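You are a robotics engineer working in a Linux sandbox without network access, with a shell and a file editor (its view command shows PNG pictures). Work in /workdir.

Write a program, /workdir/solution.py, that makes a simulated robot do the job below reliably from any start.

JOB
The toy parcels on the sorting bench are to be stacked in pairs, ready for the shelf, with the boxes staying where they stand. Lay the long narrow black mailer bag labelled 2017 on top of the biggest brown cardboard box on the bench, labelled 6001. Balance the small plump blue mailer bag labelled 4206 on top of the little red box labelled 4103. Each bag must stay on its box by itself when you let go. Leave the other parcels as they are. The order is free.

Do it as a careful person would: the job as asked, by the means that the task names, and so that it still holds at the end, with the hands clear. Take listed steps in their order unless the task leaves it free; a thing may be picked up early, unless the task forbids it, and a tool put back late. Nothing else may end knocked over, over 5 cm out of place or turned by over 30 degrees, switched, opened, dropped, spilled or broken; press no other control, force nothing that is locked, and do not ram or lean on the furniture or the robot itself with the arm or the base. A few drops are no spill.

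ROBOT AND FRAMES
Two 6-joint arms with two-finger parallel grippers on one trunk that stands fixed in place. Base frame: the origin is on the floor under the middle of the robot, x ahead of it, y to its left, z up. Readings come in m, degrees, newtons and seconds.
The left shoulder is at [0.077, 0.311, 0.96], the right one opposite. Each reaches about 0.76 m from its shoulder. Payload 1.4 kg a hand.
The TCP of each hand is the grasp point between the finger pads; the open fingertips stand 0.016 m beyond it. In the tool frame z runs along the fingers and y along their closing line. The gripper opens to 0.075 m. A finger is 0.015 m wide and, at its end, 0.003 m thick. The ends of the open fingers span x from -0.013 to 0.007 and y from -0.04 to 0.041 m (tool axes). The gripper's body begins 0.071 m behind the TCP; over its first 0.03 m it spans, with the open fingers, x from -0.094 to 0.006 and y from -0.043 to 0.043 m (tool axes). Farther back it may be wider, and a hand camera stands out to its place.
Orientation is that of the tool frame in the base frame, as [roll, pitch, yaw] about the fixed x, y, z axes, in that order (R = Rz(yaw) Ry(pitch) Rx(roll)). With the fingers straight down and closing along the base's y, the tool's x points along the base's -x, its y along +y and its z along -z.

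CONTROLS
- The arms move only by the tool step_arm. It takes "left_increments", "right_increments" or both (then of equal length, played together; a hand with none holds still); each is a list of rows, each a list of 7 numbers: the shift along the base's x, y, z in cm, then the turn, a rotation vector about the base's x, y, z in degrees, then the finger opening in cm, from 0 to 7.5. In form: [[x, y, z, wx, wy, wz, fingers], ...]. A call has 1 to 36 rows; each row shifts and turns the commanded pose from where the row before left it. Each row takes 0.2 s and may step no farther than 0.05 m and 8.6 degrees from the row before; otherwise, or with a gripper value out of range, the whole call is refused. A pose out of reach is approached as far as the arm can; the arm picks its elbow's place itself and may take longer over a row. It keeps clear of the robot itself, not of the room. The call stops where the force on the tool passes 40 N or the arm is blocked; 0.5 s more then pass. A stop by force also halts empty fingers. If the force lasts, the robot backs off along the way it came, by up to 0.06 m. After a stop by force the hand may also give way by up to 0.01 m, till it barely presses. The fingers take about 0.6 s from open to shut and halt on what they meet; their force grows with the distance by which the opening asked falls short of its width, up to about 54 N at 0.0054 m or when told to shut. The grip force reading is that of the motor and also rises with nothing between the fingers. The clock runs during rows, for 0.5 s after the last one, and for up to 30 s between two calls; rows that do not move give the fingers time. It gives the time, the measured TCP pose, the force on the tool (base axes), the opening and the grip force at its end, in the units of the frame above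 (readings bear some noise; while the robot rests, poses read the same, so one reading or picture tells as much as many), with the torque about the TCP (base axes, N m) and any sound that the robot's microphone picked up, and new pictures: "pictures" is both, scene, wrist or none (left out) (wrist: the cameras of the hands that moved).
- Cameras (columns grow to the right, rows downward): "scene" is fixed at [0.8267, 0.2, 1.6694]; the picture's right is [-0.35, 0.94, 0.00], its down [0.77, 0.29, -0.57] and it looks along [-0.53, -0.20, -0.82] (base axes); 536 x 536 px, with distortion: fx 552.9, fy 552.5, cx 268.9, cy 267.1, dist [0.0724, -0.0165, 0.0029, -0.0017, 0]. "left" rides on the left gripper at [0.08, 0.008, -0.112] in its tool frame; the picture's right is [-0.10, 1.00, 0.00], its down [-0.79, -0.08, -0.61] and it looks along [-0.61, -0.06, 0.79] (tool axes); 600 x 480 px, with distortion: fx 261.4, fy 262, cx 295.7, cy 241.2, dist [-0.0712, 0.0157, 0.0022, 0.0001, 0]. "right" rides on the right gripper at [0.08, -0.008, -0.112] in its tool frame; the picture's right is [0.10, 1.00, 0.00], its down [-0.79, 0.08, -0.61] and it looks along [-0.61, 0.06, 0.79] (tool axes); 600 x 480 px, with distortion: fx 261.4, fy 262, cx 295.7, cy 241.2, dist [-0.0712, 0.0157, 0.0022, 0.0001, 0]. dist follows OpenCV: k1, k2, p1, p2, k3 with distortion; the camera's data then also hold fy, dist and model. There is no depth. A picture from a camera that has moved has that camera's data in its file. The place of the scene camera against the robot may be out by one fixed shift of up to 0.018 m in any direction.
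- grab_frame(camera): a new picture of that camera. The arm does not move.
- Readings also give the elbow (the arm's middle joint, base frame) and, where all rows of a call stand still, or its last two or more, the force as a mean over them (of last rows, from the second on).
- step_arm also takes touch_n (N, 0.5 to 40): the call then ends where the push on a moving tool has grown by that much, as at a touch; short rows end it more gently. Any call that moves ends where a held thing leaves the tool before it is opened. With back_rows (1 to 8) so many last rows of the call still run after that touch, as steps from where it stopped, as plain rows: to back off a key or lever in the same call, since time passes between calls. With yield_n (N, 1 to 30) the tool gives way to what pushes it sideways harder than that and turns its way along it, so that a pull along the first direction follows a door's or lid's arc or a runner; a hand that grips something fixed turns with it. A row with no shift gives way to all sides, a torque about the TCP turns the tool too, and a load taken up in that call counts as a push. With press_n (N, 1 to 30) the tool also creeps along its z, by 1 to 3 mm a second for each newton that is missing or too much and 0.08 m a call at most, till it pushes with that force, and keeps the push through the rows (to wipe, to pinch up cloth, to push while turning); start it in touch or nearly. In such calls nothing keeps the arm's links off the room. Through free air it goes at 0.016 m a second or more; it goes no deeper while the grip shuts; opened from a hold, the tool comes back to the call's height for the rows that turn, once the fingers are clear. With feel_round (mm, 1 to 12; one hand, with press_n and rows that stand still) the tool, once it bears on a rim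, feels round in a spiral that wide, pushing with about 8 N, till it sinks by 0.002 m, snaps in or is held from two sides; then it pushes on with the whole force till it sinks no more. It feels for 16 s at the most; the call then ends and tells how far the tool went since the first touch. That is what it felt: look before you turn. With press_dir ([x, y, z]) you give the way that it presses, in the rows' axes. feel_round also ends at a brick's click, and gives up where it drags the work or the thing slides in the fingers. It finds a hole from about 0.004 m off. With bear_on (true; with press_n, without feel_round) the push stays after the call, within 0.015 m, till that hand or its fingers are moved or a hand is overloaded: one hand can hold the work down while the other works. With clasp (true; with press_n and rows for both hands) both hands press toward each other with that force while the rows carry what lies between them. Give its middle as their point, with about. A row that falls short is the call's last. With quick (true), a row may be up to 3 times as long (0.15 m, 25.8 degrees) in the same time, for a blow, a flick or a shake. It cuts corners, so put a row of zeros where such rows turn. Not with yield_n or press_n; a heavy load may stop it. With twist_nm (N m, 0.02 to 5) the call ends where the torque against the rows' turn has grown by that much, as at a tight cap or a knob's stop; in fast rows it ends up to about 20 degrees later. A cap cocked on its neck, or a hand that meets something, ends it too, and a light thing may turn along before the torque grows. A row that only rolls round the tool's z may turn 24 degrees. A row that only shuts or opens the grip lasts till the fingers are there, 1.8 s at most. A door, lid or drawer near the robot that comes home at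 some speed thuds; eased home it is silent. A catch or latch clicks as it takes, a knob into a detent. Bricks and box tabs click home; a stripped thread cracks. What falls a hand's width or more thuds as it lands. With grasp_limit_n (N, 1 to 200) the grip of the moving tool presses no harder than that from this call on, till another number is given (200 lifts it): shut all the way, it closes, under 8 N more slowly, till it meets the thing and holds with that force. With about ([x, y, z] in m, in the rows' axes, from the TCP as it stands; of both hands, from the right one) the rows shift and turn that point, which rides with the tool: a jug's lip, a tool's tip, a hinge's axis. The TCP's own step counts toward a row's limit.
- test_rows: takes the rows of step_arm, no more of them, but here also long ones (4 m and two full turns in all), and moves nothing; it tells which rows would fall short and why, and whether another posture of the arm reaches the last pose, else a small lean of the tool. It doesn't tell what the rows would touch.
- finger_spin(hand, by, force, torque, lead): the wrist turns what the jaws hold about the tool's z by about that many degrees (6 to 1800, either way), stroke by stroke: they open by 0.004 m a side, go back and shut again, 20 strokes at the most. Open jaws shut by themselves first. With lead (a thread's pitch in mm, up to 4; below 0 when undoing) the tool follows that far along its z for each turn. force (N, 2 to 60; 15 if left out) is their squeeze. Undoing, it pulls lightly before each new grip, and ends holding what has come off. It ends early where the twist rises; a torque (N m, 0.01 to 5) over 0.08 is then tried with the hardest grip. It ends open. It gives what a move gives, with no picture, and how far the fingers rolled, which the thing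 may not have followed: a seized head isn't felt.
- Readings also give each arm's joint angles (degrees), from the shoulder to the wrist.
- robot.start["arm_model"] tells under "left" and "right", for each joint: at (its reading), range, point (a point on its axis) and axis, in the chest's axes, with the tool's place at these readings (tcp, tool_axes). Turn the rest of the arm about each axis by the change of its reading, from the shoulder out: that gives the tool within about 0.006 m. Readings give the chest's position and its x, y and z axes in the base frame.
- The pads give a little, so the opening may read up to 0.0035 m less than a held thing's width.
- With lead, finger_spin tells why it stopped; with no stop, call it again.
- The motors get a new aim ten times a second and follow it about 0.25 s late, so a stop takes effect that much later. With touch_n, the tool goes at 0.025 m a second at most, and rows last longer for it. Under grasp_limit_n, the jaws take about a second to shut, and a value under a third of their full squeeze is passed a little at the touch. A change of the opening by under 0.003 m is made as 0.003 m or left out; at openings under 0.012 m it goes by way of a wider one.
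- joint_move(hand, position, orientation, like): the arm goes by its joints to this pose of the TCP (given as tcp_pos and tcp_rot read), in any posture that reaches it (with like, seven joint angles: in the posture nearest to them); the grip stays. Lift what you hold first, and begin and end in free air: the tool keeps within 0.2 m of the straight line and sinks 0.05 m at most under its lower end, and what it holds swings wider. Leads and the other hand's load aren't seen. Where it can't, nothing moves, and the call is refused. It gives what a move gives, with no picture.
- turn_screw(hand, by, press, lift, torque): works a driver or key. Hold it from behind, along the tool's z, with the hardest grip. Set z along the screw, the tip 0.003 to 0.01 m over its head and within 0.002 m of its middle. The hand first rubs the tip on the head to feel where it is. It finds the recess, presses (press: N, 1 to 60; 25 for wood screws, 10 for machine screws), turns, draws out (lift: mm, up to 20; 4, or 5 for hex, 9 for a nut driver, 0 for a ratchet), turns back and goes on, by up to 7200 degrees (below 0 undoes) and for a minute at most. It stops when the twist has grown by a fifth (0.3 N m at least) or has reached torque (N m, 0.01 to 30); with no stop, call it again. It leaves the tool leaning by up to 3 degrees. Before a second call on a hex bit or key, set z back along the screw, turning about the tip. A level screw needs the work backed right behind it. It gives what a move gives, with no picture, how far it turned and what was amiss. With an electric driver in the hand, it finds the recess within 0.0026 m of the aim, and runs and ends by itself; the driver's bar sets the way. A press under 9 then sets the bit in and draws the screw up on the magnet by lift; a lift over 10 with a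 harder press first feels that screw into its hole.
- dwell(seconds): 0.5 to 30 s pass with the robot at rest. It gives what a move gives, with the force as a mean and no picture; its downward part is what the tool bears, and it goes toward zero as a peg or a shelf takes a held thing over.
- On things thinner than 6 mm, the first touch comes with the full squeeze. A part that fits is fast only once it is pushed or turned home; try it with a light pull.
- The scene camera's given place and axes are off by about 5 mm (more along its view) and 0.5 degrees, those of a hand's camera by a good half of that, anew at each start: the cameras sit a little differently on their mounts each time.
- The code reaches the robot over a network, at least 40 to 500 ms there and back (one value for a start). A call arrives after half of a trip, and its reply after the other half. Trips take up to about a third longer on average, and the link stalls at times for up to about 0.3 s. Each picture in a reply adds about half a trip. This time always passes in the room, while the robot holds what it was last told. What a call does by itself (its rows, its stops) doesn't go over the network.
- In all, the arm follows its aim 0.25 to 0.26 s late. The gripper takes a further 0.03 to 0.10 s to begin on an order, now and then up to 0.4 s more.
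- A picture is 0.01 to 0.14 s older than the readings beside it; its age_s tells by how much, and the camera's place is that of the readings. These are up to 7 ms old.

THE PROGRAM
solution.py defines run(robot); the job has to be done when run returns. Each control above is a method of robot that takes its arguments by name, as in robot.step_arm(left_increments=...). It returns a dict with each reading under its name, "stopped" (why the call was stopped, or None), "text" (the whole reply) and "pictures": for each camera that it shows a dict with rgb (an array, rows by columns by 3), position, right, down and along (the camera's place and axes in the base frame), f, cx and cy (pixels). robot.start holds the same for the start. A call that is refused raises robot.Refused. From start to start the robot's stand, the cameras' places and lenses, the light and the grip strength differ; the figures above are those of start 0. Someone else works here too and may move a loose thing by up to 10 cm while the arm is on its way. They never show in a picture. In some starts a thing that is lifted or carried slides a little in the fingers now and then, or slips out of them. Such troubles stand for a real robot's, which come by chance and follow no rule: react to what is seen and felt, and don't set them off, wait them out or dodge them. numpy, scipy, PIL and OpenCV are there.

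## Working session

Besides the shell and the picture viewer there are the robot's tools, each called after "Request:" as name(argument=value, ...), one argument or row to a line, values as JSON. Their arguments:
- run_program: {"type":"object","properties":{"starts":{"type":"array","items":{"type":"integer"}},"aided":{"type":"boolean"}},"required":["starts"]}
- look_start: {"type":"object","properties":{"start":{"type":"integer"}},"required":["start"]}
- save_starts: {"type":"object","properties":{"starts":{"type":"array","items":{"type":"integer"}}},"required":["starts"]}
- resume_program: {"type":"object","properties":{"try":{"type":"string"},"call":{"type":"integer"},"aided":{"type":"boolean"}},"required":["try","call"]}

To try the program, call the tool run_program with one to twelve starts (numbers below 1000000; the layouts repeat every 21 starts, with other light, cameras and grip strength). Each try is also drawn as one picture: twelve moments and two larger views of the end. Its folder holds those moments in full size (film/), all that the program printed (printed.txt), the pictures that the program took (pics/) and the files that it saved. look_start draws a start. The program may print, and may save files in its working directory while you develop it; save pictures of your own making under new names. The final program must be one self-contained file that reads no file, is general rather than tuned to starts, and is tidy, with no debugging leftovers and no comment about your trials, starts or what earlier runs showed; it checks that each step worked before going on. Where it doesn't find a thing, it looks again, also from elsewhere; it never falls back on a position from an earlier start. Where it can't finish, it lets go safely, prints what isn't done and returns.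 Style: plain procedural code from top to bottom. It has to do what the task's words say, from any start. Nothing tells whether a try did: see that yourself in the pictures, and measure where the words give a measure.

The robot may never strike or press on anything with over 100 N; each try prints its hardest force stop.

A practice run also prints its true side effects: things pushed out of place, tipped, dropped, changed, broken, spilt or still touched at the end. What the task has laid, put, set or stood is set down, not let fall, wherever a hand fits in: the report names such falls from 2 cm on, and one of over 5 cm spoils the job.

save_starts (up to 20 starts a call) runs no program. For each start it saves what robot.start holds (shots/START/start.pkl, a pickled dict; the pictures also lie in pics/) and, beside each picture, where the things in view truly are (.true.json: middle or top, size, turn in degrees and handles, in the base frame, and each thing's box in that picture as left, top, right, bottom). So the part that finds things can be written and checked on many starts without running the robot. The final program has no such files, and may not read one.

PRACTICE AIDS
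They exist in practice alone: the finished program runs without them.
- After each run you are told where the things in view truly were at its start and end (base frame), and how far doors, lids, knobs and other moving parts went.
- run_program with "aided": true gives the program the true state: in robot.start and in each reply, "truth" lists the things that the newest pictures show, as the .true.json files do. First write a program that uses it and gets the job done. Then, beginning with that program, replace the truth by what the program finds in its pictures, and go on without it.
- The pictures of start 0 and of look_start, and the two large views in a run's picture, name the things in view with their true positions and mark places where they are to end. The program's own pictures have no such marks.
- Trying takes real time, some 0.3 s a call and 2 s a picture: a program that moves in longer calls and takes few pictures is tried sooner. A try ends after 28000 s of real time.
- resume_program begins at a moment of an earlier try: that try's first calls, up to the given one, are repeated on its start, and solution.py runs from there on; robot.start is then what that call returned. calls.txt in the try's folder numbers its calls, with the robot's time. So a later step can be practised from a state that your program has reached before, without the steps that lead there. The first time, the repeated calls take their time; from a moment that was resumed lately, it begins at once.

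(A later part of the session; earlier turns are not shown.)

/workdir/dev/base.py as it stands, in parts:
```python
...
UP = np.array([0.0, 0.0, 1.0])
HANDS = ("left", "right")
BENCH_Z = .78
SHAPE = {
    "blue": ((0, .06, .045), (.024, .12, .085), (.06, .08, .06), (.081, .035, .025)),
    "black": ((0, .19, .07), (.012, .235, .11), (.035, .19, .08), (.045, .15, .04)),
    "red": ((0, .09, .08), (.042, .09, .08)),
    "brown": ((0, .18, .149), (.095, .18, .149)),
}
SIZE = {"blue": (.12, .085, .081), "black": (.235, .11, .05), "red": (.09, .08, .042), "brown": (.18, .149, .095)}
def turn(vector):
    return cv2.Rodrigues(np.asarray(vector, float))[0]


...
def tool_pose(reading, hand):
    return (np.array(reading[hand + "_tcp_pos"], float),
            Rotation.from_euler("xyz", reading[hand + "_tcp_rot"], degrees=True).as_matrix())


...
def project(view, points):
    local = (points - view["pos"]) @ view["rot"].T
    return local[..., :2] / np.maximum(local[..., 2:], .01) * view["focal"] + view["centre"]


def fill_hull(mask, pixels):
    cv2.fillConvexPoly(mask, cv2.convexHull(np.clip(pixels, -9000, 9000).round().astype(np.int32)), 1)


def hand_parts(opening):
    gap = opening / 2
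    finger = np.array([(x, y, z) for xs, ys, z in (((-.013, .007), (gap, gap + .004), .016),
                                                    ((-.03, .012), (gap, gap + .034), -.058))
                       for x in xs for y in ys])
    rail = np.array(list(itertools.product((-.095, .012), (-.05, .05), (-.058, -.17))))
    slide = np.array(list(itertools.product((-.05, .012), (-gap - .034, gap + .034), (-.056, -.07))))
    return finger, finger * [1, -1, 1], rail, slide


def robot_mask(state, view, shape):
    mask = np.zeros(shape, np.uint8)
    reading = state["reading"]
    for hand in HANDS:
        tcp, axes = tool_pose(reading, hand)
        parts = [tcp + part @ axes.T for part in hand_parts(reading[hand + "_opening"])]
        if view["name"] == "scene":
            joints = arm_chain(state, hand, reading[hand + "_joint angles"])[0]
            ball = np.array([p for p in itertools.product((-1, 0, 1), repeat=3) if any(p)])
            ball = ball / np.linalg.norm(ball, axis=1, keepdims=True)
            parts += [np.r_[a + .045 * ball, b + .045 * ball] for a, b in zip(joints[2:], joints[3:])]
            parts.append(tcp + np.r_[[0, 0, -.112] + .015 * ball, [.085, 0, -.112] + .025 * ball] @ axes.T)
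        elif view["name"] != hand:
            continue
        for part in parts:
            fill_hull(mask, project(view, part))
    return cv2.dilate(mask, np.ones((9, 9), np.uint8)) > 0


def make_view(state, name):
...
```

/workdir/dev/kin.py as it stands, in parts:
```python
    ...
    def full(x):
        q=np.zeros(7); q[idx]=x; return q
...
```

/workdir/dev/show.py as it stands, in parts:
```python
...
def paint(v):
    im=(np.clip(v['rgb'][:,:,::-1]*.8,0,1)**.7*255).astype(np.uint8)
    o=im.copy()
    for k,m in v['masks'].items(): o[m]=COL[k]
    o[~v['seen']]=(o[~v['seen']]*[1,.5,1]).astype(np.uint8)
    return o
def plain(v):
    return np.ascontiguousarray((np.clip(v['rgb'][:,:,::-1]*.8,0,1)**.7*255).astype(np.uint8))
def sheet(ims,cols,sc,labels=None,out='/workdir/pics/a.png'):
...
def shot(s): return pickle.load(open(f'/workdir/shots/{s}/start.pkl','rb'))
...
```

View /workdir/pics/a.png

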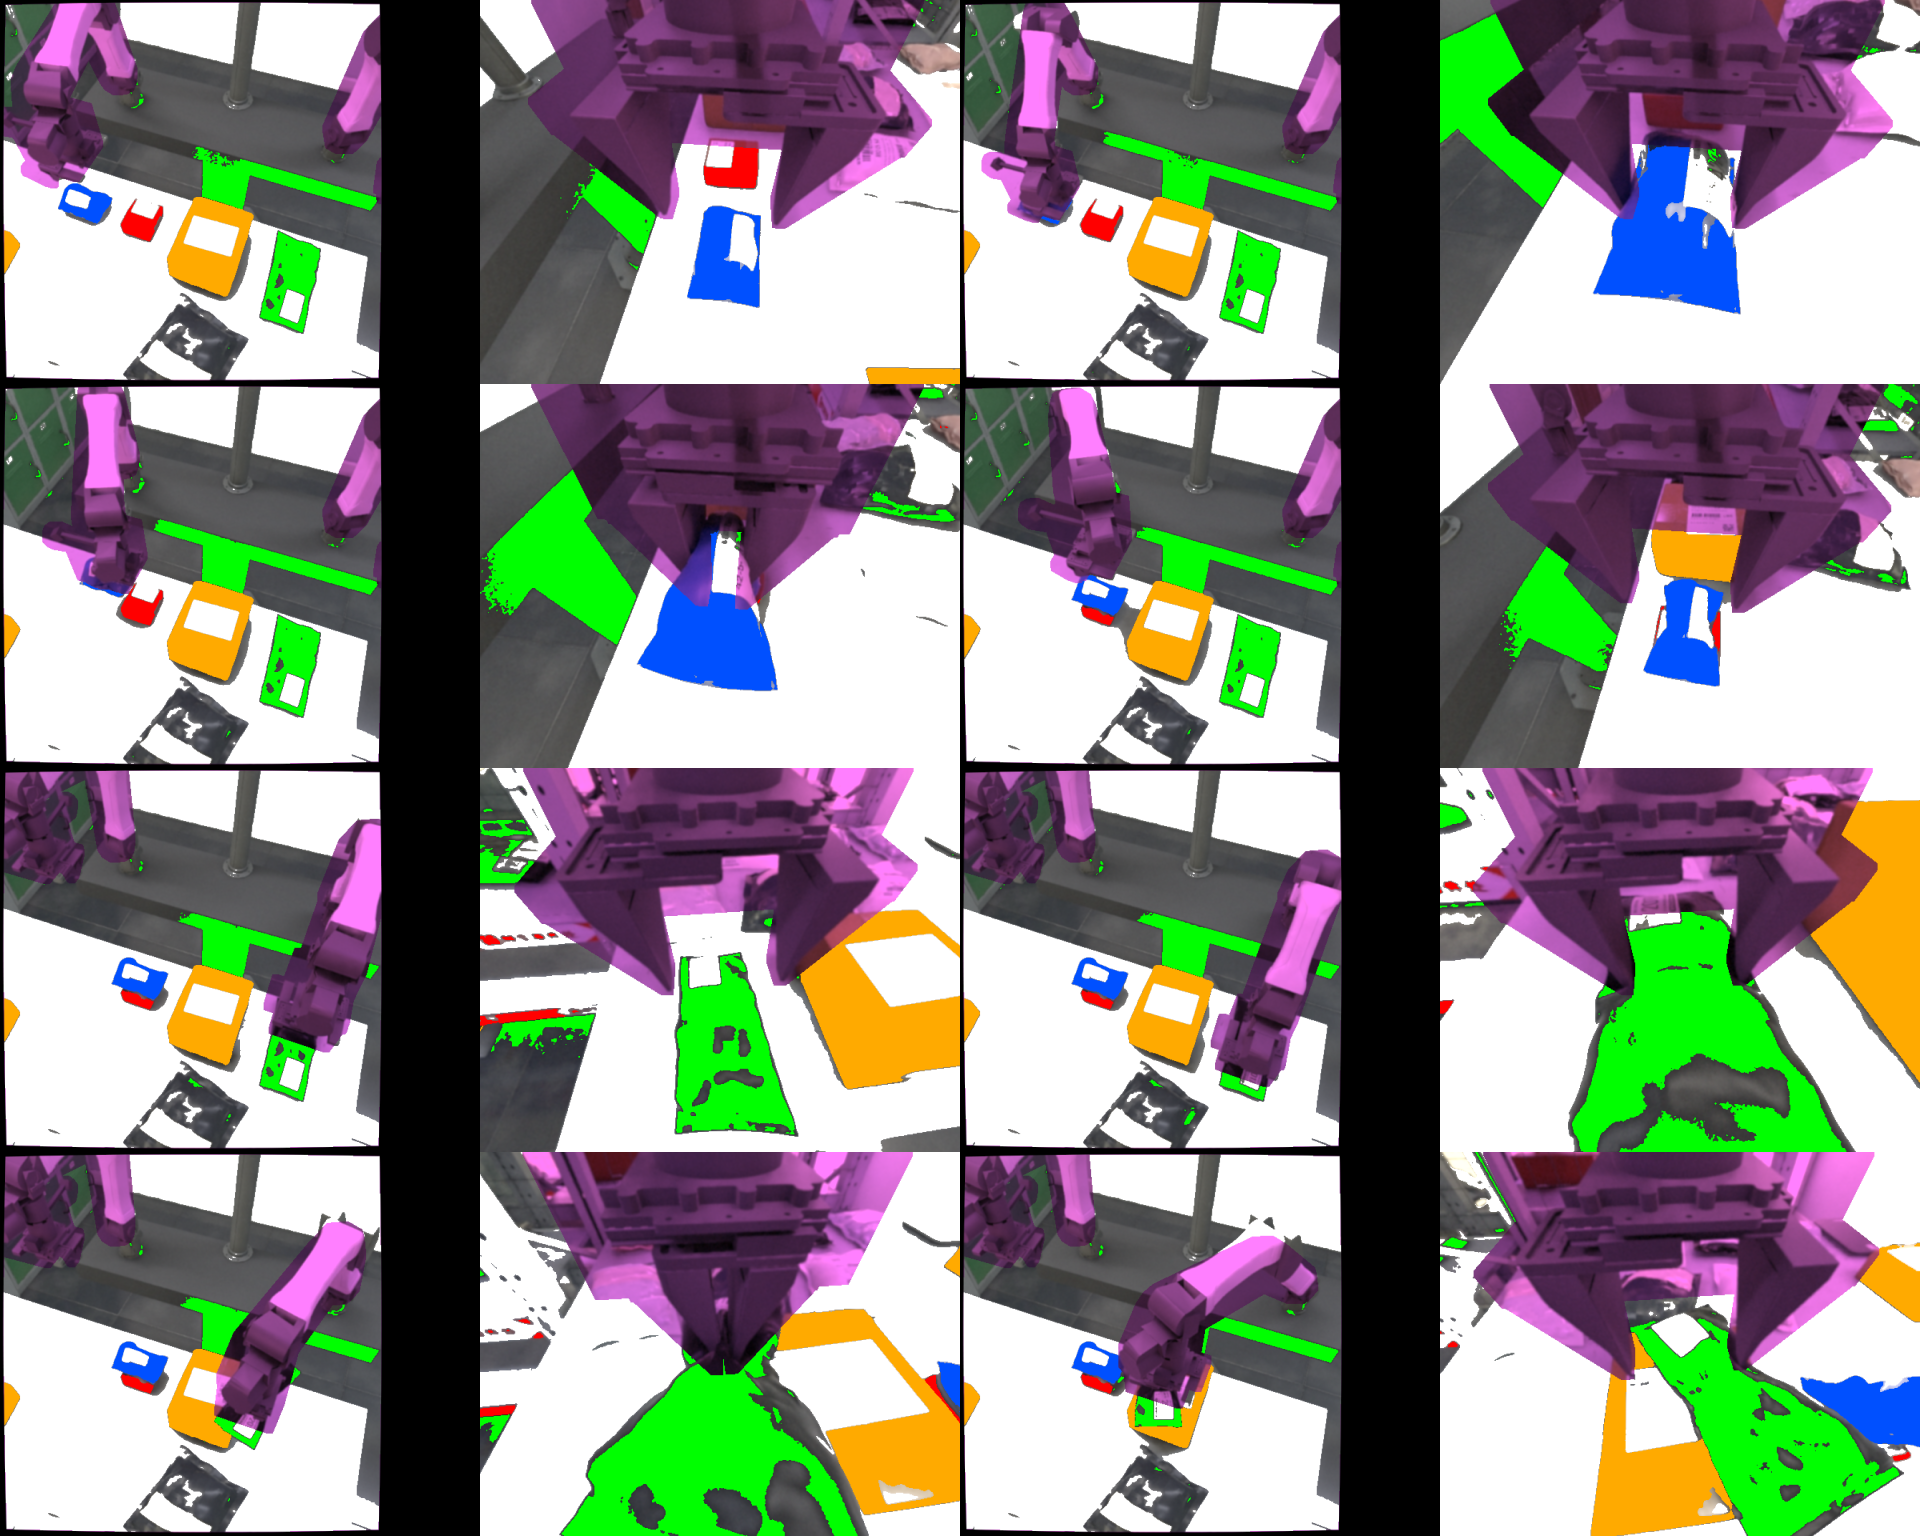

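```bash
cd /workdir/dev; python3 - <<'E'
import re
s=open('base.py').read()
a=s.index('def hand_parts'); b=s.index('def robot_mask')
s=s[:a]+'''def hand_parts(opening):
    gap = opening / 2
    finger = np.array([(x, y, z) for xs, ys, z in (((-.013, .007), (gap, gap + .003), .016),
                                                    ((-.035, .004), (gap, gap + .026), -.06))
                       for x in xs for y in ys])
    rail = np.array(list(itertools.product((-.095, .008), (-.045, .045), (-.066, -.17))))
    slide = np.array(list(itertools.product((-.04, .004), (-gap - .026, gap + .026), (-.06, -.072))))
    return finger, finger * [1, -1, 1], rail, slide


'''+s[b:]
open('base.py','w').write(s)
E
cat > t1.py <<'E'
from base import *
from show import *
ims=[];L=[]
for s in range(20,26):
    S=shot(s); st={'arms':S['arm_model'],'reading':S}
    for n in ('left','right'): ims.append(paint(make_view(st,n))); L.append(s)
sheet(ims,4,.8,L)
ims=[];L=[]
for s in range(0,40):
    S=shot(s); st={'arms':S['arm_model'],'reading':S}
    ims.append(paint(make_view(st,'scene'))); L.append(s)
sheet(ims[:20],5,.8,L[:20],'/workdir/pics/b.png')
sheet(ims[20:],5,.8,L[20:],'/workdir/pics/c.png')
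E
python3 t1.py
```

```text
(no output)
```

View /workdir/pics/a.png

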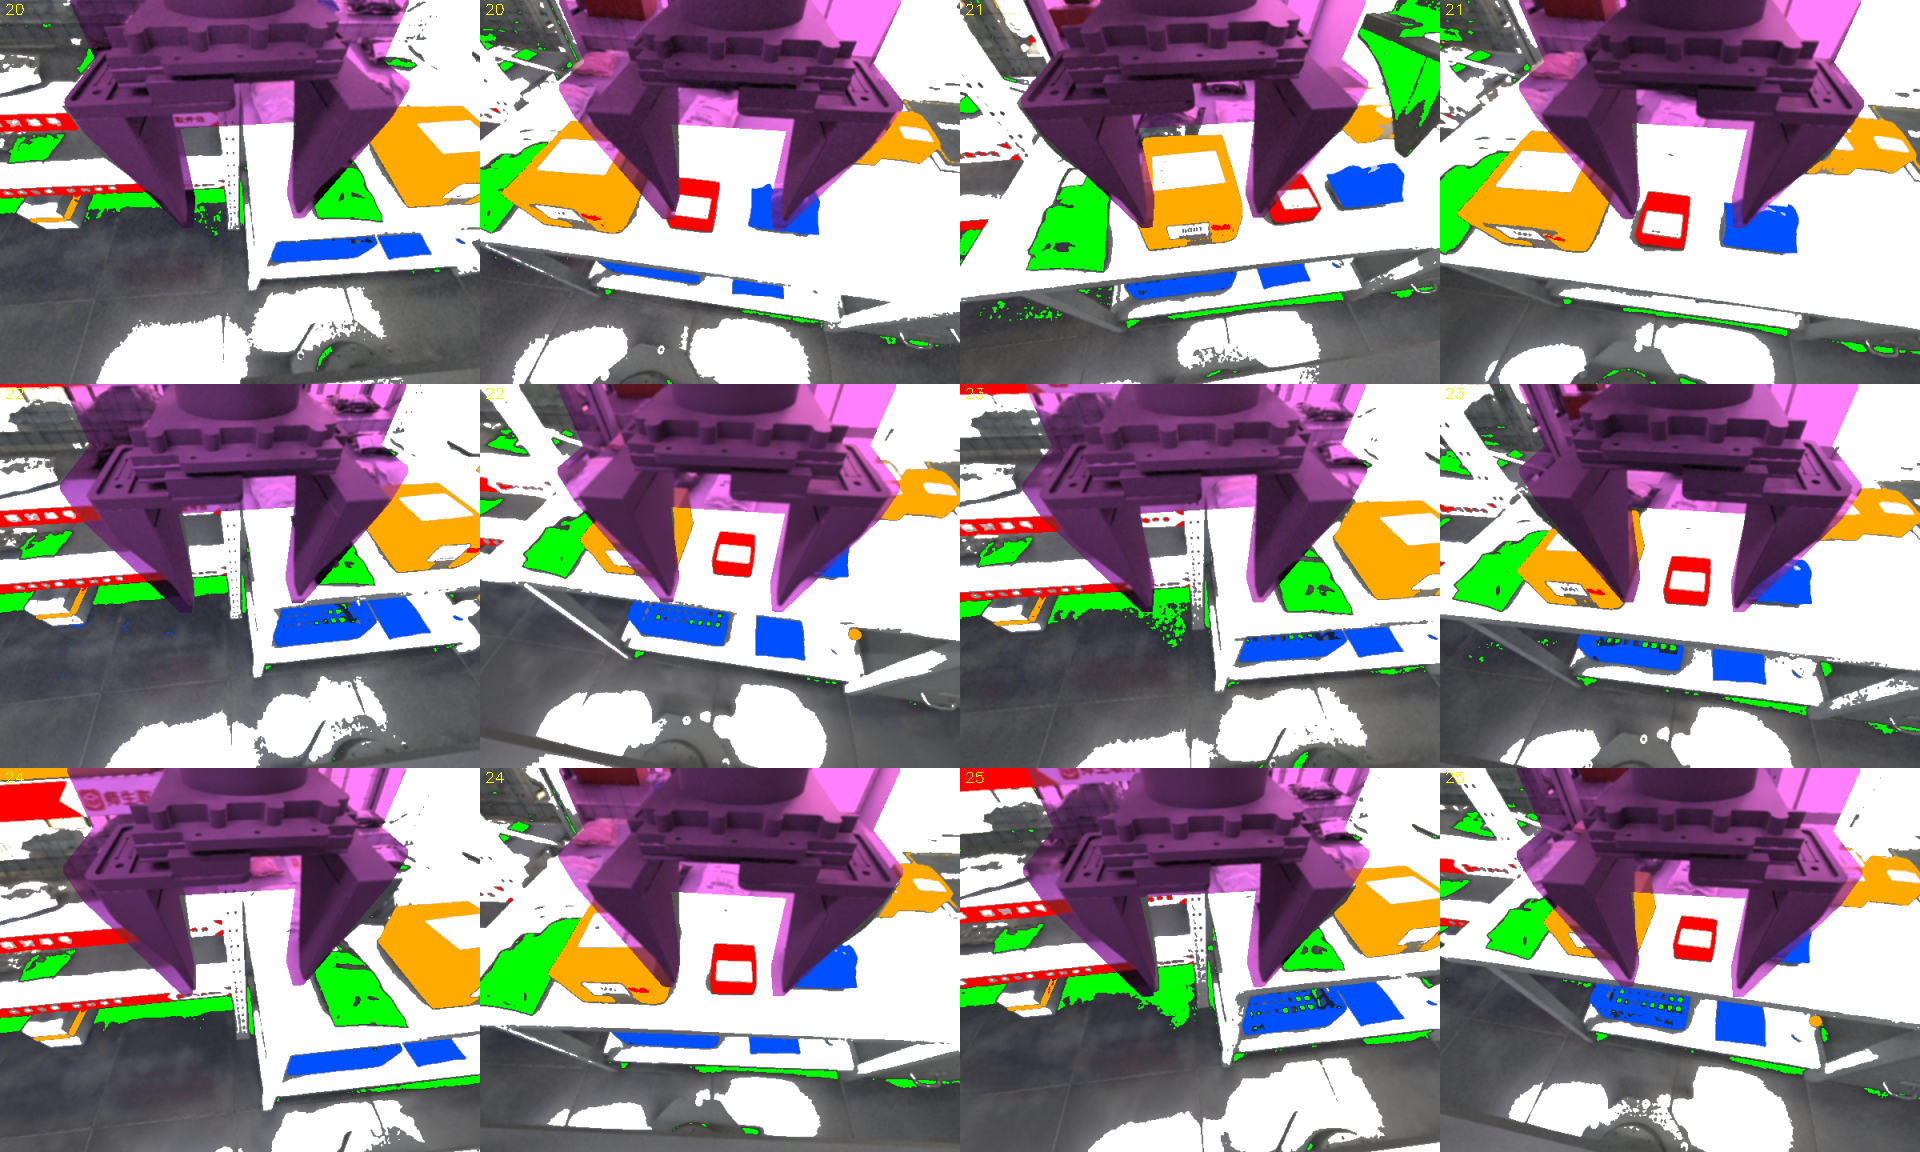

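View /workdir/pics/c.png

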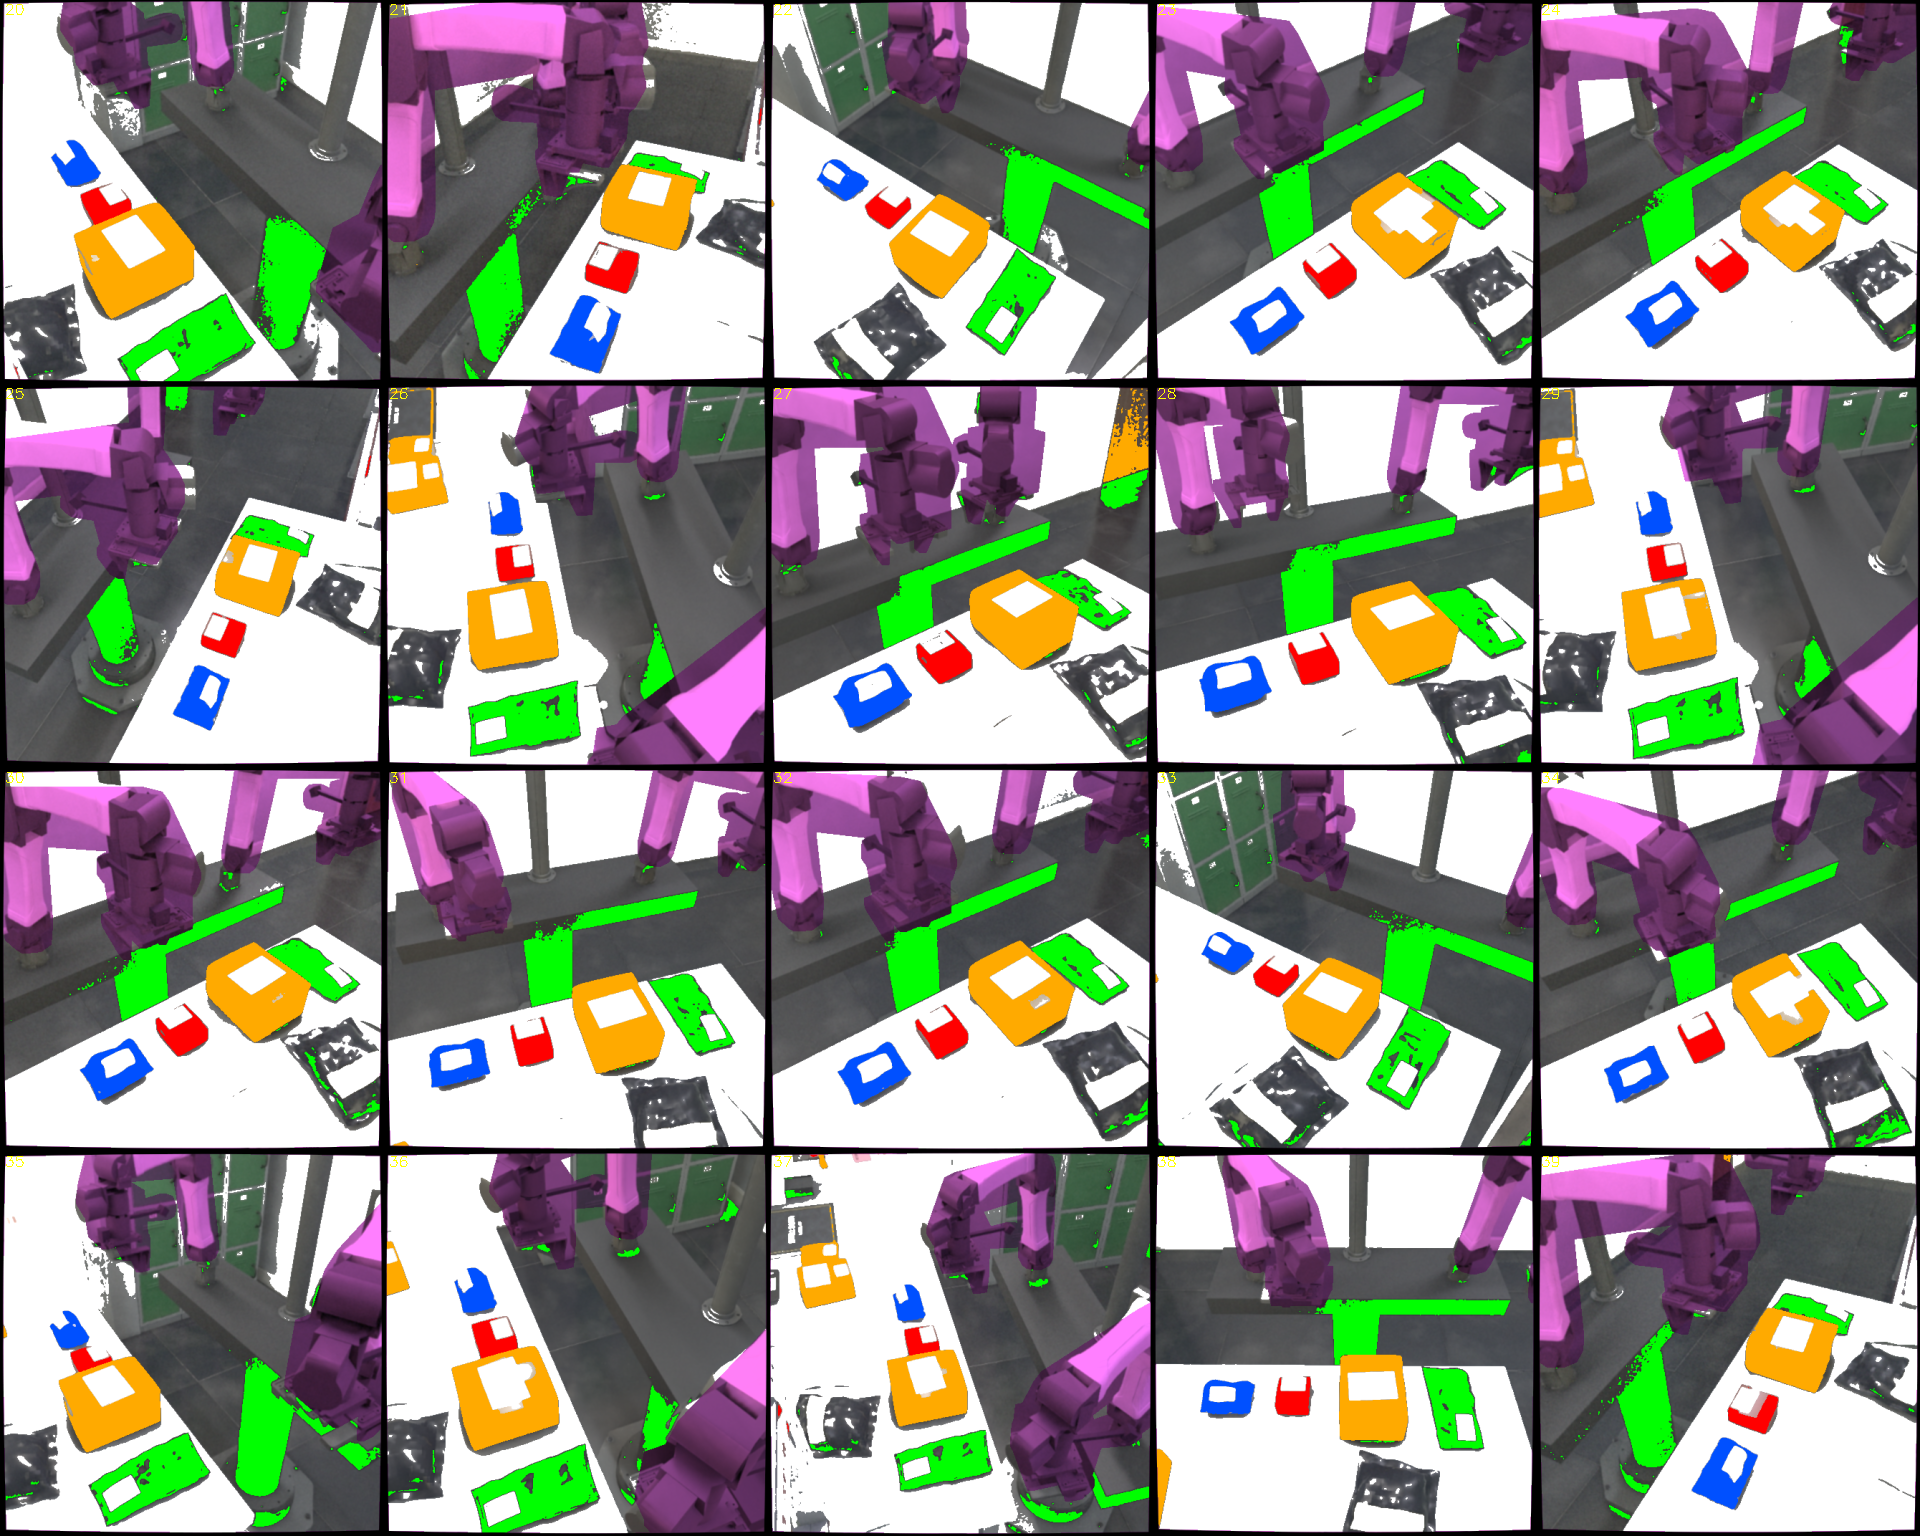

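```bash
cd /workdir/dev; cat > vis.py <<'E'
from base import *
BOX_OF = {"blue": "red", "black": "brown"}
CELL = .005
GRID_X, GRID_Y = np.arange(.15, .85, CELL), np.arange(-.65, .65, CELL)
YAWS = np.radians(np.arange(0, 180, 15))


def corners(name, pose):
    """Vertices of a parcel's convex model at pose (x, y, z of its foot, yaw)."""
    local = np.array([(a * length / 2, b * width / 2, z) for z, length, width in SHAPE[name]
                      for a in (-1, 1) for b in (-1, 1)])
    c, s = np.cos(pose[3]), np.sin(pose[3])
    return local @ np.array([[c, s, 0], [-s, c, 0], [0, 0, 1]]) + pose[:3]


def corrected(view, fix):
    swing = turn(fix[3:])
    return {**view, "pos": view["pivot"] + swing @ (view["pos"] - view["pivot"]) + fix[:3], "rot": view["rot"] @ swing.T}


def grow(mask, radius):
    size = 2 * int(round(radius)) + 1
    return cv2.dilate(mask, cv2.getStructuringElement(cv2.MORPH_ELLIPSE, (size, size)))


def match_maps(view, name, foot, near):
    """How well the parcel's silhouette fits the picture at each yaw and each place of the grid."""
    level = foot + SIZE[name][2] / 2
    plane = np.stack(np.broadcast_arrays(GRID_X[:, None], GRID_Y, level), -1)
    pixels = project(view, plane).astype(np.float32)
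    own, bench = (cv2.remap(view["masks"][key].astype(np.float32), pixels[..., 0], pixels[..., 1], cv2.INTER_LINEAR)
                  for key in (name, "bench"))
    if view["name"] in HANDS:
        close = np.linalg.norm(plane[..., :2] - view["pivot"][:2], axis=2) < .33
        own, bench = own * close, bench * close
    maps = []
    for yaw in YAWS:
        rays = corners(name, np.r_[near[:2], foot, yaw]) - view["pos"]
        shadow = (view["pos"] + rays * (level - view["pos"][2]) / np.minimum(rays[:, 2:], -.03))[:, :2] - near[:2]
        inside = np.zeros((81, 81), np.uint8)
        fill_hull(inside, shadow[:, ::-1] / CELL + 40)
        ring = grow(inside, 6) - grow(inside, 2)
        maps.append(sum(cv2.filter2D(image.astype(np.float32), -1, part.astype(np.float32) / max(part.sum(), 1),
                                     borderType=cv2.BORDER_CONSTANT)
                        for image, part in ((own - .4 * bench, inside), (-1.5 * own, ring))))
    return np.array(maps)


def local_to(pose, points):
    c, s = np.cos(pose[3]), np.sin(pose[3])
    return (points - pose[:2]) @ np.array([[c, -s], [s, c]])


def search(state, views, name):
    """Best place of a parcel over all views, and its place in each view that shows it."""
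    known = state["things"].get(name)
    near = np.array([.45, 0]) if known is None else known
    grid = np.stack(np.broadcast_arrays(GRID_X[:, None], GRID_Y), -1)
    maps = [match_maps(view, name, BENCH_Z, near) for view in views]
    foot = np.full(grid.shape[:2], BENCH_Z)
    box = state["things"].get(BOX_OF.get(name))
    if box is not None:
        size = np.array(SIZE[BOX_OF[name]])
        above = np.all(np.abs(local_to(box, grid)) < size[:2] / 2 + .01, axis=2)
        foot[above] += size[2]
        maps = [np.where(above, match_maps(view, name, BENCH_Z + size[2], box), low) for view, low in zip(views, maps)]
    slack = [np.array([grow(layer, 4) for layer in found]) for found in maps]
    total = sum(wide + .2 * found for wide, found in zip(slack, maps)) / 1.2
    k, i, j = np.unravel_index(total.argmax(), total.shape)
    pose, score, moved = np.r_[grid[i, j], foot[i, j], YAWS[k]], total.max(), True
    if known is not None:
        k0 = int(round(known[3] / YAWS[1])) % len(YAWS)
        i0, j0 = np.abs(GRID_X - known[0]).argmin(), np.abs(GRID_Y - known[1]).argmin()
        if total[k0, i0, j0] > score - .15:
            pose, score, moved = known, total[k0, i0, j0], False
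    return pose, score, moved


def silhouette(view, name, pose):
    return cv2.convexHull(project(view, corners(name, pose)).astype(np.float32))[:, 0].astype(float)


def outside_by(hull, pixels):
    """Signed pixel distance from a convex polygon, and the normal of the nearest side."""
    sides = np.roll(hull, -1, 0) - hull
    normals = sides[:, ::-1] * [1, -1] / np.maximum(np.linalg.norm(sides, axis=1, keepdims=True), 1e-9)
    distance = pixels @ normals.T - (hull * normals).sum(1)
    return distance.max(1), normals[distance.argmax(1)]


def outline(view, name, things, margin):
    """Pixels on the parcel's true outline: not on a label's edge, nor where something hides it."""
    pose = things[name]
    middle = pose[:3] + UP * SIZE[name][2] / 2
    depth = (middle - view["pos"]) @ view["rot"][2]
    shape = view["seen"].shape
    if depth < .05 or (view["name"] in HANDS and np.linalg.norm(middle[:2] - view["pivot"][:2]) > .3):
        return np.zeros((0, 2)), 0
    area = np.zeros(shape, np.uint8)
    fill_hull(area, silhouette(view, name, pose))
    around = cv2.distanceTransform(1 - area, cv2.DIST_L2, 3) < margin * view["focal"][0] / depth
    own = (view["masks"][name] & around).astype(np.uint8)
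    count, labels, stats, _ = cv2.connectedComponentsWithStats(own)
    within = np.bincount(labels[area > 0], minlength=count)
    keep = (within > .4 * stats[:, cv2.CC_STAT_AREA]) & (within > 12)
    keep[0] = False
    own = keep[labels].astype(np.uint8)
    if own.sum() < 40:
        return np.zeros((0, 2)), 0
    hidden = ~view["seen"] | view["masks"][name]
    for other, place in things.items():
        in_front = np.linalg.norm(place[:2] - view["pos"][:2]) < np.linalg.norm(pose[:2] - view["pos"][:2])
        stacked = abs(place[2] - pose[2]) > .025 and np.linalg.norm(place[:2] - pose[:2]) < SIZE[other][0]
        if other != name and (place[2] > pose[2] if stacked else in_front):
            cover = np.zeros(shape, np.uint8)
            fill_hull(cover, silhouette(view, other, place))
            hidden |= (grow(cover, 2) | grow(view["masks"][other].astype(np.uint8) & grow(cover, 15), 1)) > 0
    edge = np.concatenate(cv2.findContours(own, cv2.RETR_EXTERNAL, cv2.CHAIN_APPROX_NONE)[0])[:, 0].astype(float)
    distance, normals = outside_by(cv2.convexHull(edge.astype(np.float32))[:, 0].astype(float), edge)
    good = distance > -max(1.5, .003 * view["focal"][0] / depth)
    for step in (3, 5):
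        u, v = (edge + step * normals).round().astype(int).T
        good &= (u >= 0) & (v >= 0) & (u < shape[1]) & (v < shape[0])
        good &= ~hidden[v.clip(0, shape[0] - 1), u.clip(0, shape[1] - 1)]
    share = good.sum() / max(cv2.arcLength(silhouette(view, name, pose).astype(np.float32), True), 1)
    points = (edge + .5 * normals)[good]
    return points[::max(1, len(points) // 50)], min(share, 1)


def fit(state, views, things, spread, margin):
    """Adjust parcels, bench height and the cameras' errors together to the outlines seen."""
    names = list(things)
    fixes = [state["fix"][view["name"]] for view in views]
    marks = []
    for v, (view, fix) in enumerate(zip(views, fixes)):
        for n, name in enumerate(names):
            points, share = outline(corrected(view, fix), name, things, margin)
            if len(points) > 8:
                scale = np.linalg.norm(things[name][:3] - view["pos"]) / view["focal"][0]
                marks.append((v, n, points, scale / (.004 if name in BOX_OF else .0015), np.sqrt(20 * share / len(points))))
    start = np.r_[np.ravel([things[name] for name in names]), np.ravel(fixes)]
    mean = np.r_[np.ravel([spread[name][0] for name in names]), np.zeros(6 * len(views))]
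    sigma = np.r_[np.ravel([spread[name][1] for name in names]),
                  np.ravel([[.0005] * 3 + [.07] * 3 if view["name"] in HANDS else [.012] * 3 + [.01] * 3 for view in views])]

    def errors(x):
        poses = x[:4 * len(names)].reshape(-1, 4)
        cameras = [corrected(view, fix) for view, fix in zip(views, x[4 * len(names):].reshape(-1, 6))]
        out = [(x - mean) / sigma, np.diff([pose[2] for name, pose in zip(names, poses) if name not in BOX_OF]) / .001]
        for v, n, points, scale, weight in marks:
            off = outside_by(silhouette(cameras[v], names[n], poses[n]), points)[0] * scale
            out.append(weight * off / (1 + off ** 2) ** .25)
        return np.concatenate(out)

    x = least_squares(errors, start, x_scale=sigma, diff_step=None, jac=lambda x: np.transpose(
        [(errors(x + step) - base) / step.sum() for base in [errors(x)] for step in np.diag(np.minimum(sigma / 20, 1e-3) + 2e-4)]),
        max_nfev=10, ftol=1e-3).x
    for view, fix in zip(views, x[4 * len(names):].reshape(-1, 6)):
        state["fix"][view["name"]] = fix
    state["marks"] = [(v, names[n], p) for v, n, p, _, _ in marks]
    return dict(zip(names, x[:4 * len(names)].reshape(-1, 4)))


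def look(state, cameras):
    views = [make_view(state, name) for name in cameras]
    for view in views:
        view["pivot"] = tool_pose(state["reading"], view["name"])[0] if view["name"] in HANDS else view["pos"]
    aimed = [corrected(view, state["fix"][view["name"]]) for view in views]
    spread, state["score"] = {}, {}
    for name in ("brown", "red", "blue", "black"):
        pose, score, moved = search(state, aimed, name)
        state["score"][name] = (round(float(score), 2), moved)
        if moved and score < .15:
            continue
        state["things"][name] = pose
        loose = moved or name in BOX_OF
        spread[name] = (np.r_[pose[:2], pose[2] if name in BOX_OF else BENCH_Z, pose[3]],
                        [.025, .025, .01 if name in BOX_OF else .007, .3] if loose else [.01, .01, .007, .1])
    things = {name: state["things"][name] for name in spread}
    for margin in (.035, .02):
        things = fit(state, views, things, spread, margin)
    state["things"].update(things)
    state["views"] = views
E
cat >> show.py <<'E'
def overlay(st):
    import vis
    out=[]
    for v,view in enumerate(st['views']):
        im=plain(view); c=vis.corrected(view,st['fix'][view['name']])
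        for n,p in st['things'].items():
            cv2.polylines(im,[np.clip(vis.silhouette(c,n,p),-5000,5000).round().astype(np.int32)],True,(255,0,255),1)
        for vv,n,P in st['marks']:
            if vv==v:
                for p in P: cv2.circle(im,tuple(p.round().astype(int).tolist()),1,(0,255,0),-1)
        out.append(im)
    return out
def new_state(S): return {'arms':S['arm_model'],'reading':S,'things':{},'fix':{n:np.zeros(6) for n in('scene','left','right')}}
LAY={'black':(0.416,0.276),'brown':(0.42,0.08),'red':(0.40,-0.11),'blue':(0.41,-0.27)}
def true_xy(s):
    T=json.load(open(f'/workdir/shots/{s}/pics/000_scene.true.json'))['things']
    b=[t for t in T if abs(t['size'][2]-.095)<.001][0]['centre']
    return {n:np.array(p)+np.array(b[:2])-LAY['brown'] for n,p in LAY.items()}
E
cat > t2.py <<'E'
from vis import *
from show import *
import time
np.set_printoptions(precision=1,suppress=True,linewidth=200)
ims=[];L=[]
for s in range(0,40):
    S=shot(s); st=new_state(S); t=time.time(); look(st,['scene']); T=true_xy(s)
    e={n:(p[:2]-T[n])*1000 for n,p in st['things'].items()}
    print(s,f'{time.time()-t:.1f}s','brown',e['brown'],*[f"{n} {st['score'][n][0]} {e[n]-e['brown'] if n in e else None} {(st['things'][n][2]-st['things']['brown'][2])*1000:.0f} {(np.degrees(st['things'][n][3])+45)%90-45:.0f}" if n in e else f'{n} MISSING {st["score"][n]}' for n in ('red','blue','black')],st['score']['brown'][0])
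    ims+=overlay(st); L.append(s)
sheet(ims[20:32],4,1,L[20:32])
E
python3 t2.py
```

```text
0 0.6s brown [-0.3 23. ] red 0.45 [4.5 0.8] -0 14 blue 0.53 [ 4.1 -2.3] 4 -1 black 0.6 [-3.1  7. ] -7 2 0.54
1 0.6s brown [12.5 16.1] red 0.44 [0.6 6.4] -0 4 blue 0.57 [-1.2  7. ] 4 3 black 0.56 [-6.8  8. ] 3 1 0.47
2 0.6s brown [ 1.1 28.3] red 0.46 [ 0.  -0.2] -0 1 blue 0.53 [ 6.5 -2.2] 0 1 black 0.68 [-244.6 -214.7] -1 1 0.59
3 0.6s brown [12.1 46.7] red 0.31 [-20.4 -18.6] 0 1 blue 0.53 [-17.3 -27.9] 5 -1 black 0.64 [-17.9  -6.9] 6 -0 0.44
4 0.6s brown [16.3  1.4] red 0.27 [ 0.3 -3. ] -0 0 blue 0.71 [-0.2 -6.4] 1 1 black 0.62 [-1.5  9.2] -1 1 0.66
5 0.5s brown [ 6.2 11.7] red 0.44 [-0.  -3.7] -0 -6 blue 0.46 [ 7.5 -6.6] 1 -0 black 0.82 [-223.1 -358.1] 5 -21 0.72
6 0.6s brown [ 0.1 11.2] red 0.49 [ 3.7 -0.6] -0 12 blue 0.55 [ 5.5 -5.2] 1 -0 black 0.57 [-4.4  7.1] -9 2 0.58
7 0.5s brown [ 0.3 13.7] red 0.38 [ 1.3 -3. ] -0 -5 blue 0.44 [ 6.3 -6.2] -2 -0 black 0.71 [-2.7  8. ] -5 1 0.63
8 0.5s brown [17.8  5.8] red 0.46 [0.5 8.7] 0 2 blue 0.67 [ 4.5 18.1] 7 0 black 0.64 [-240.7   -7.3] 6 -41 0.58
9 0.5s brown [21.9 28.3] red 0.42 [2.9 8.1] -0 3 blue 0.59 [-0.1 13.4] 3 2 black 0.55 [-2.2  7.4] -3 3 0.55
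10 0.5s brown [15.4  3.6] red 0.5 [ 0.  -3.3] -0 2 blue 0.74 [-8.5  0.5] 3 -3 black 0.55 [-0.3  8.3] -2 1 0.55
11 0.5s brown [3.2 8.7] red 0.34 [-1.1 -2.1] -0 -5 blue 0.47 [ 1.7 -5.9] -1 -0 black 0.78 [-223.9 -369.3] 3 -24 0.54
12 0.5s brown [ 0.5 13.8] red 0.49 [ 1.5 -2.8] -0 1 blue 0.66 [-6.1  2.5] 5 -3 black 0.52 [-6.6  7.7] 1 1 0.54
13 0.6s brown [9.5 7.5] red 0.37 [-1.9 -0.4] -0 -4 blue 0.46 [ 4.5 -2.5] 1 -1 black 0.78 [-219.5 -339.4] 12 -17 0.66
14 0.5s brown [27.3 17.6] red 0.37 [1.2 3.7] 0 -1 blue 0.47 [-1.8 -4.5] 0 -0 black 0.55 [-302.2 -532.7] -2 7 0.67
15 0.5s brown [24.7 37.2] red 0.44 [ 2.  -1.5] -0 5 blue 0.59 [1.2 7.9] 2 2 black 0.54 [-5.8  8.8] -1 4 0.5
16 0.5s brown [3.7 1.3] red 0.45 [1.6 7.1] 0 2 blue 0.62 [ 4.6 13.6] 6 0 black 0.52 [ 3.6 11.5] 3 4 0.58
17 0.6s brown [-11.9  18.7] red 0.33 [-1.4 -0.9] -0 9 blue 0.46 [ 1.2 -2.6] 1 -0 black 0.8 [-206.5 -406.6] 5 -40 0.52
18 0.5s brown [ 1.  31.5] red 0.36 [ 2.2 -5. ] -0 -4 blue 0.58 [  1.6 -13.5] 4 0 black MISSING (0.08, True) 0.63
19 0.6s brown [-9.2 17.6] red 0.34 [-3.  -0.7] -0 -5 blue 0.51 [-2.2 -4.4] -4 -1 black 0.76 [-221.8 -315.1] 2 -26 0.55
20 0.5s brown [ 8.1 19.3] red 0.42 [1.1 6.4] -0 -5 blue 0.66 [ 4.8 17.3] 4 -0 black 0.68 [-254.6  -41.9] 3 43 0.61
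21 0.5s brown [19.1  3.7] red 0.38 [-4.8 -2.1] -0 3 blue 0.43 [-4.6 -6.4] 1 -1 black 0.58 [-206.6 -521.5] 1 6 0.68
22 0.5s brown [18.4  9.2] red 0.44 [3.4 4.2] -0 8 blue 0.54 [4.9 6.6] 6 -2 black 0.64 [-290.6 -132.2] 6 26 0.58
23 0.5s brown [5.  4.3] red 0.32 [-2.1 -4.6] -0 -0 blue 0.44 [ 1.7 -5.1] -3 -0 black 0.8 [-227.4 -359.3] 0 -23 0.52
24 0.6s brown [-5.  11.3] red 0.38 [-0.7 -3.8] -0 5 blue 0.43 [ 1.8 -6.5] -0 -0 black 0.66 [-1.1  1.1] -1 1 0.56
25 0.5s brown [22.2 34.5] red 0.32 [-3.9 -3.4] -0 3 blue 0.51 [-3.1 -6.4] -1 -0 black 0.69 [-298.1 -454.2] -5 37 0.57
26 0.5s brown [23.4 11.9] red 0.47 [ 1.  -3.8] -0 1 blue 0.64 [ 2.7 -1.2] 2 0 black 0.62 [-3.4  7.2] -3 2 0.56
27 0.5s brown [5.7 5.5] red 0.42 [ 6.5 -3.9] -0 -14 blue 0.43 [13.2 -3.8] -0 0 black 0.68 [-204.8 -380.6] 12 -22 0.7
28 0.5s brown [ 8.7 21.9] red 0.36 [-0.  -3.3] -0 -11 blue 0.42 [ 2.9 -5.5] 3 -3 black 0.72 [-228.5 -326.8] 4 -14 0.65
29 0.5s brown [1.5 3.4] red 0.46 [3.1 5. ] -0 2 blue 0.64 [0.4 1.7] 2 -0 black 0.6 [-3.8  5.5] -6 1 0.53
30 0.5s brown [-8.5 20. ] red 0.43 [-2.5 -2. ] -0 -3 blue 0.48 [-0.3 -4. ] -2 -1 black 0.68 [-0.6  3.8] -5 1 0.68
31 0.5s brown [8.  3.4] red 0.35 [-2.7 -2.3] -0 -1 blue 0.47 [ 0.7 -5.3] 2 -1 black 0.83 [-233.2 -294.2] 5 -8 0.58
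32 0.5s brown [-8.  27.5] red 0.35 [ 0.  -2.6] -0 -6 blue 0.46 [ 2.2 -5.6] -4 -0 black 0.82 [-227.5 -346.1] 1 -20 0.64
33 0.5s brown [0.3 1.1] red 0.52 [5.9 0.4] -0 13 blue 0.56 [7.5 1.5] 2 -1 black 0.81 [-236.5 -126.7] 5 24 0.62
34 0.5s brown [ 8.9 11.9] red 0.32 [-2.8 -1.5] -0 -5 blue 0.44 [-3.5 -4.7] -5 -1 black 0.62 [-1.5  9. ] -6 2 0.52
35 0.6s brown [23.3 22.5] red 0.22 [-0.1 10.8] -0 -0 blue 0.55 [ 1.3 19.4] 4 -1 black 0.66 [-239.7   60.3] 4 -41 0.57
36 0.5s brown [10.7 -2.4] red 0.51 [2.3 7.4] -0 4 blue 0.58 [2.7 8.3] 3 2 black 0.54 [-5.9  5.5] -4 3 0.53
37 0.5s brown [4.  0.5] red 0.43 [-0.6  6.5] -0 3 blue 0.59 [-0.6  9.2] 4 -0 black 0.57 [-4.5 10. ] 3 2 0.59
38 0.5s brown [-5.4  5. ] red 0.46 [1.2 0.1] -0 1 blue 0.53 [ 9.7 -0.5] 2 1 black 0.66 [-239.8 -230.6] 8 -0 0.6
39 0.5s brown [10.1 20.9] red 0.19 [-4.1 -1.6] -0 2 blue 0.48 [-0.2 -6.4] -1 -0 black 0.66 [-223.8 -492.8] -0 42 0.64
```

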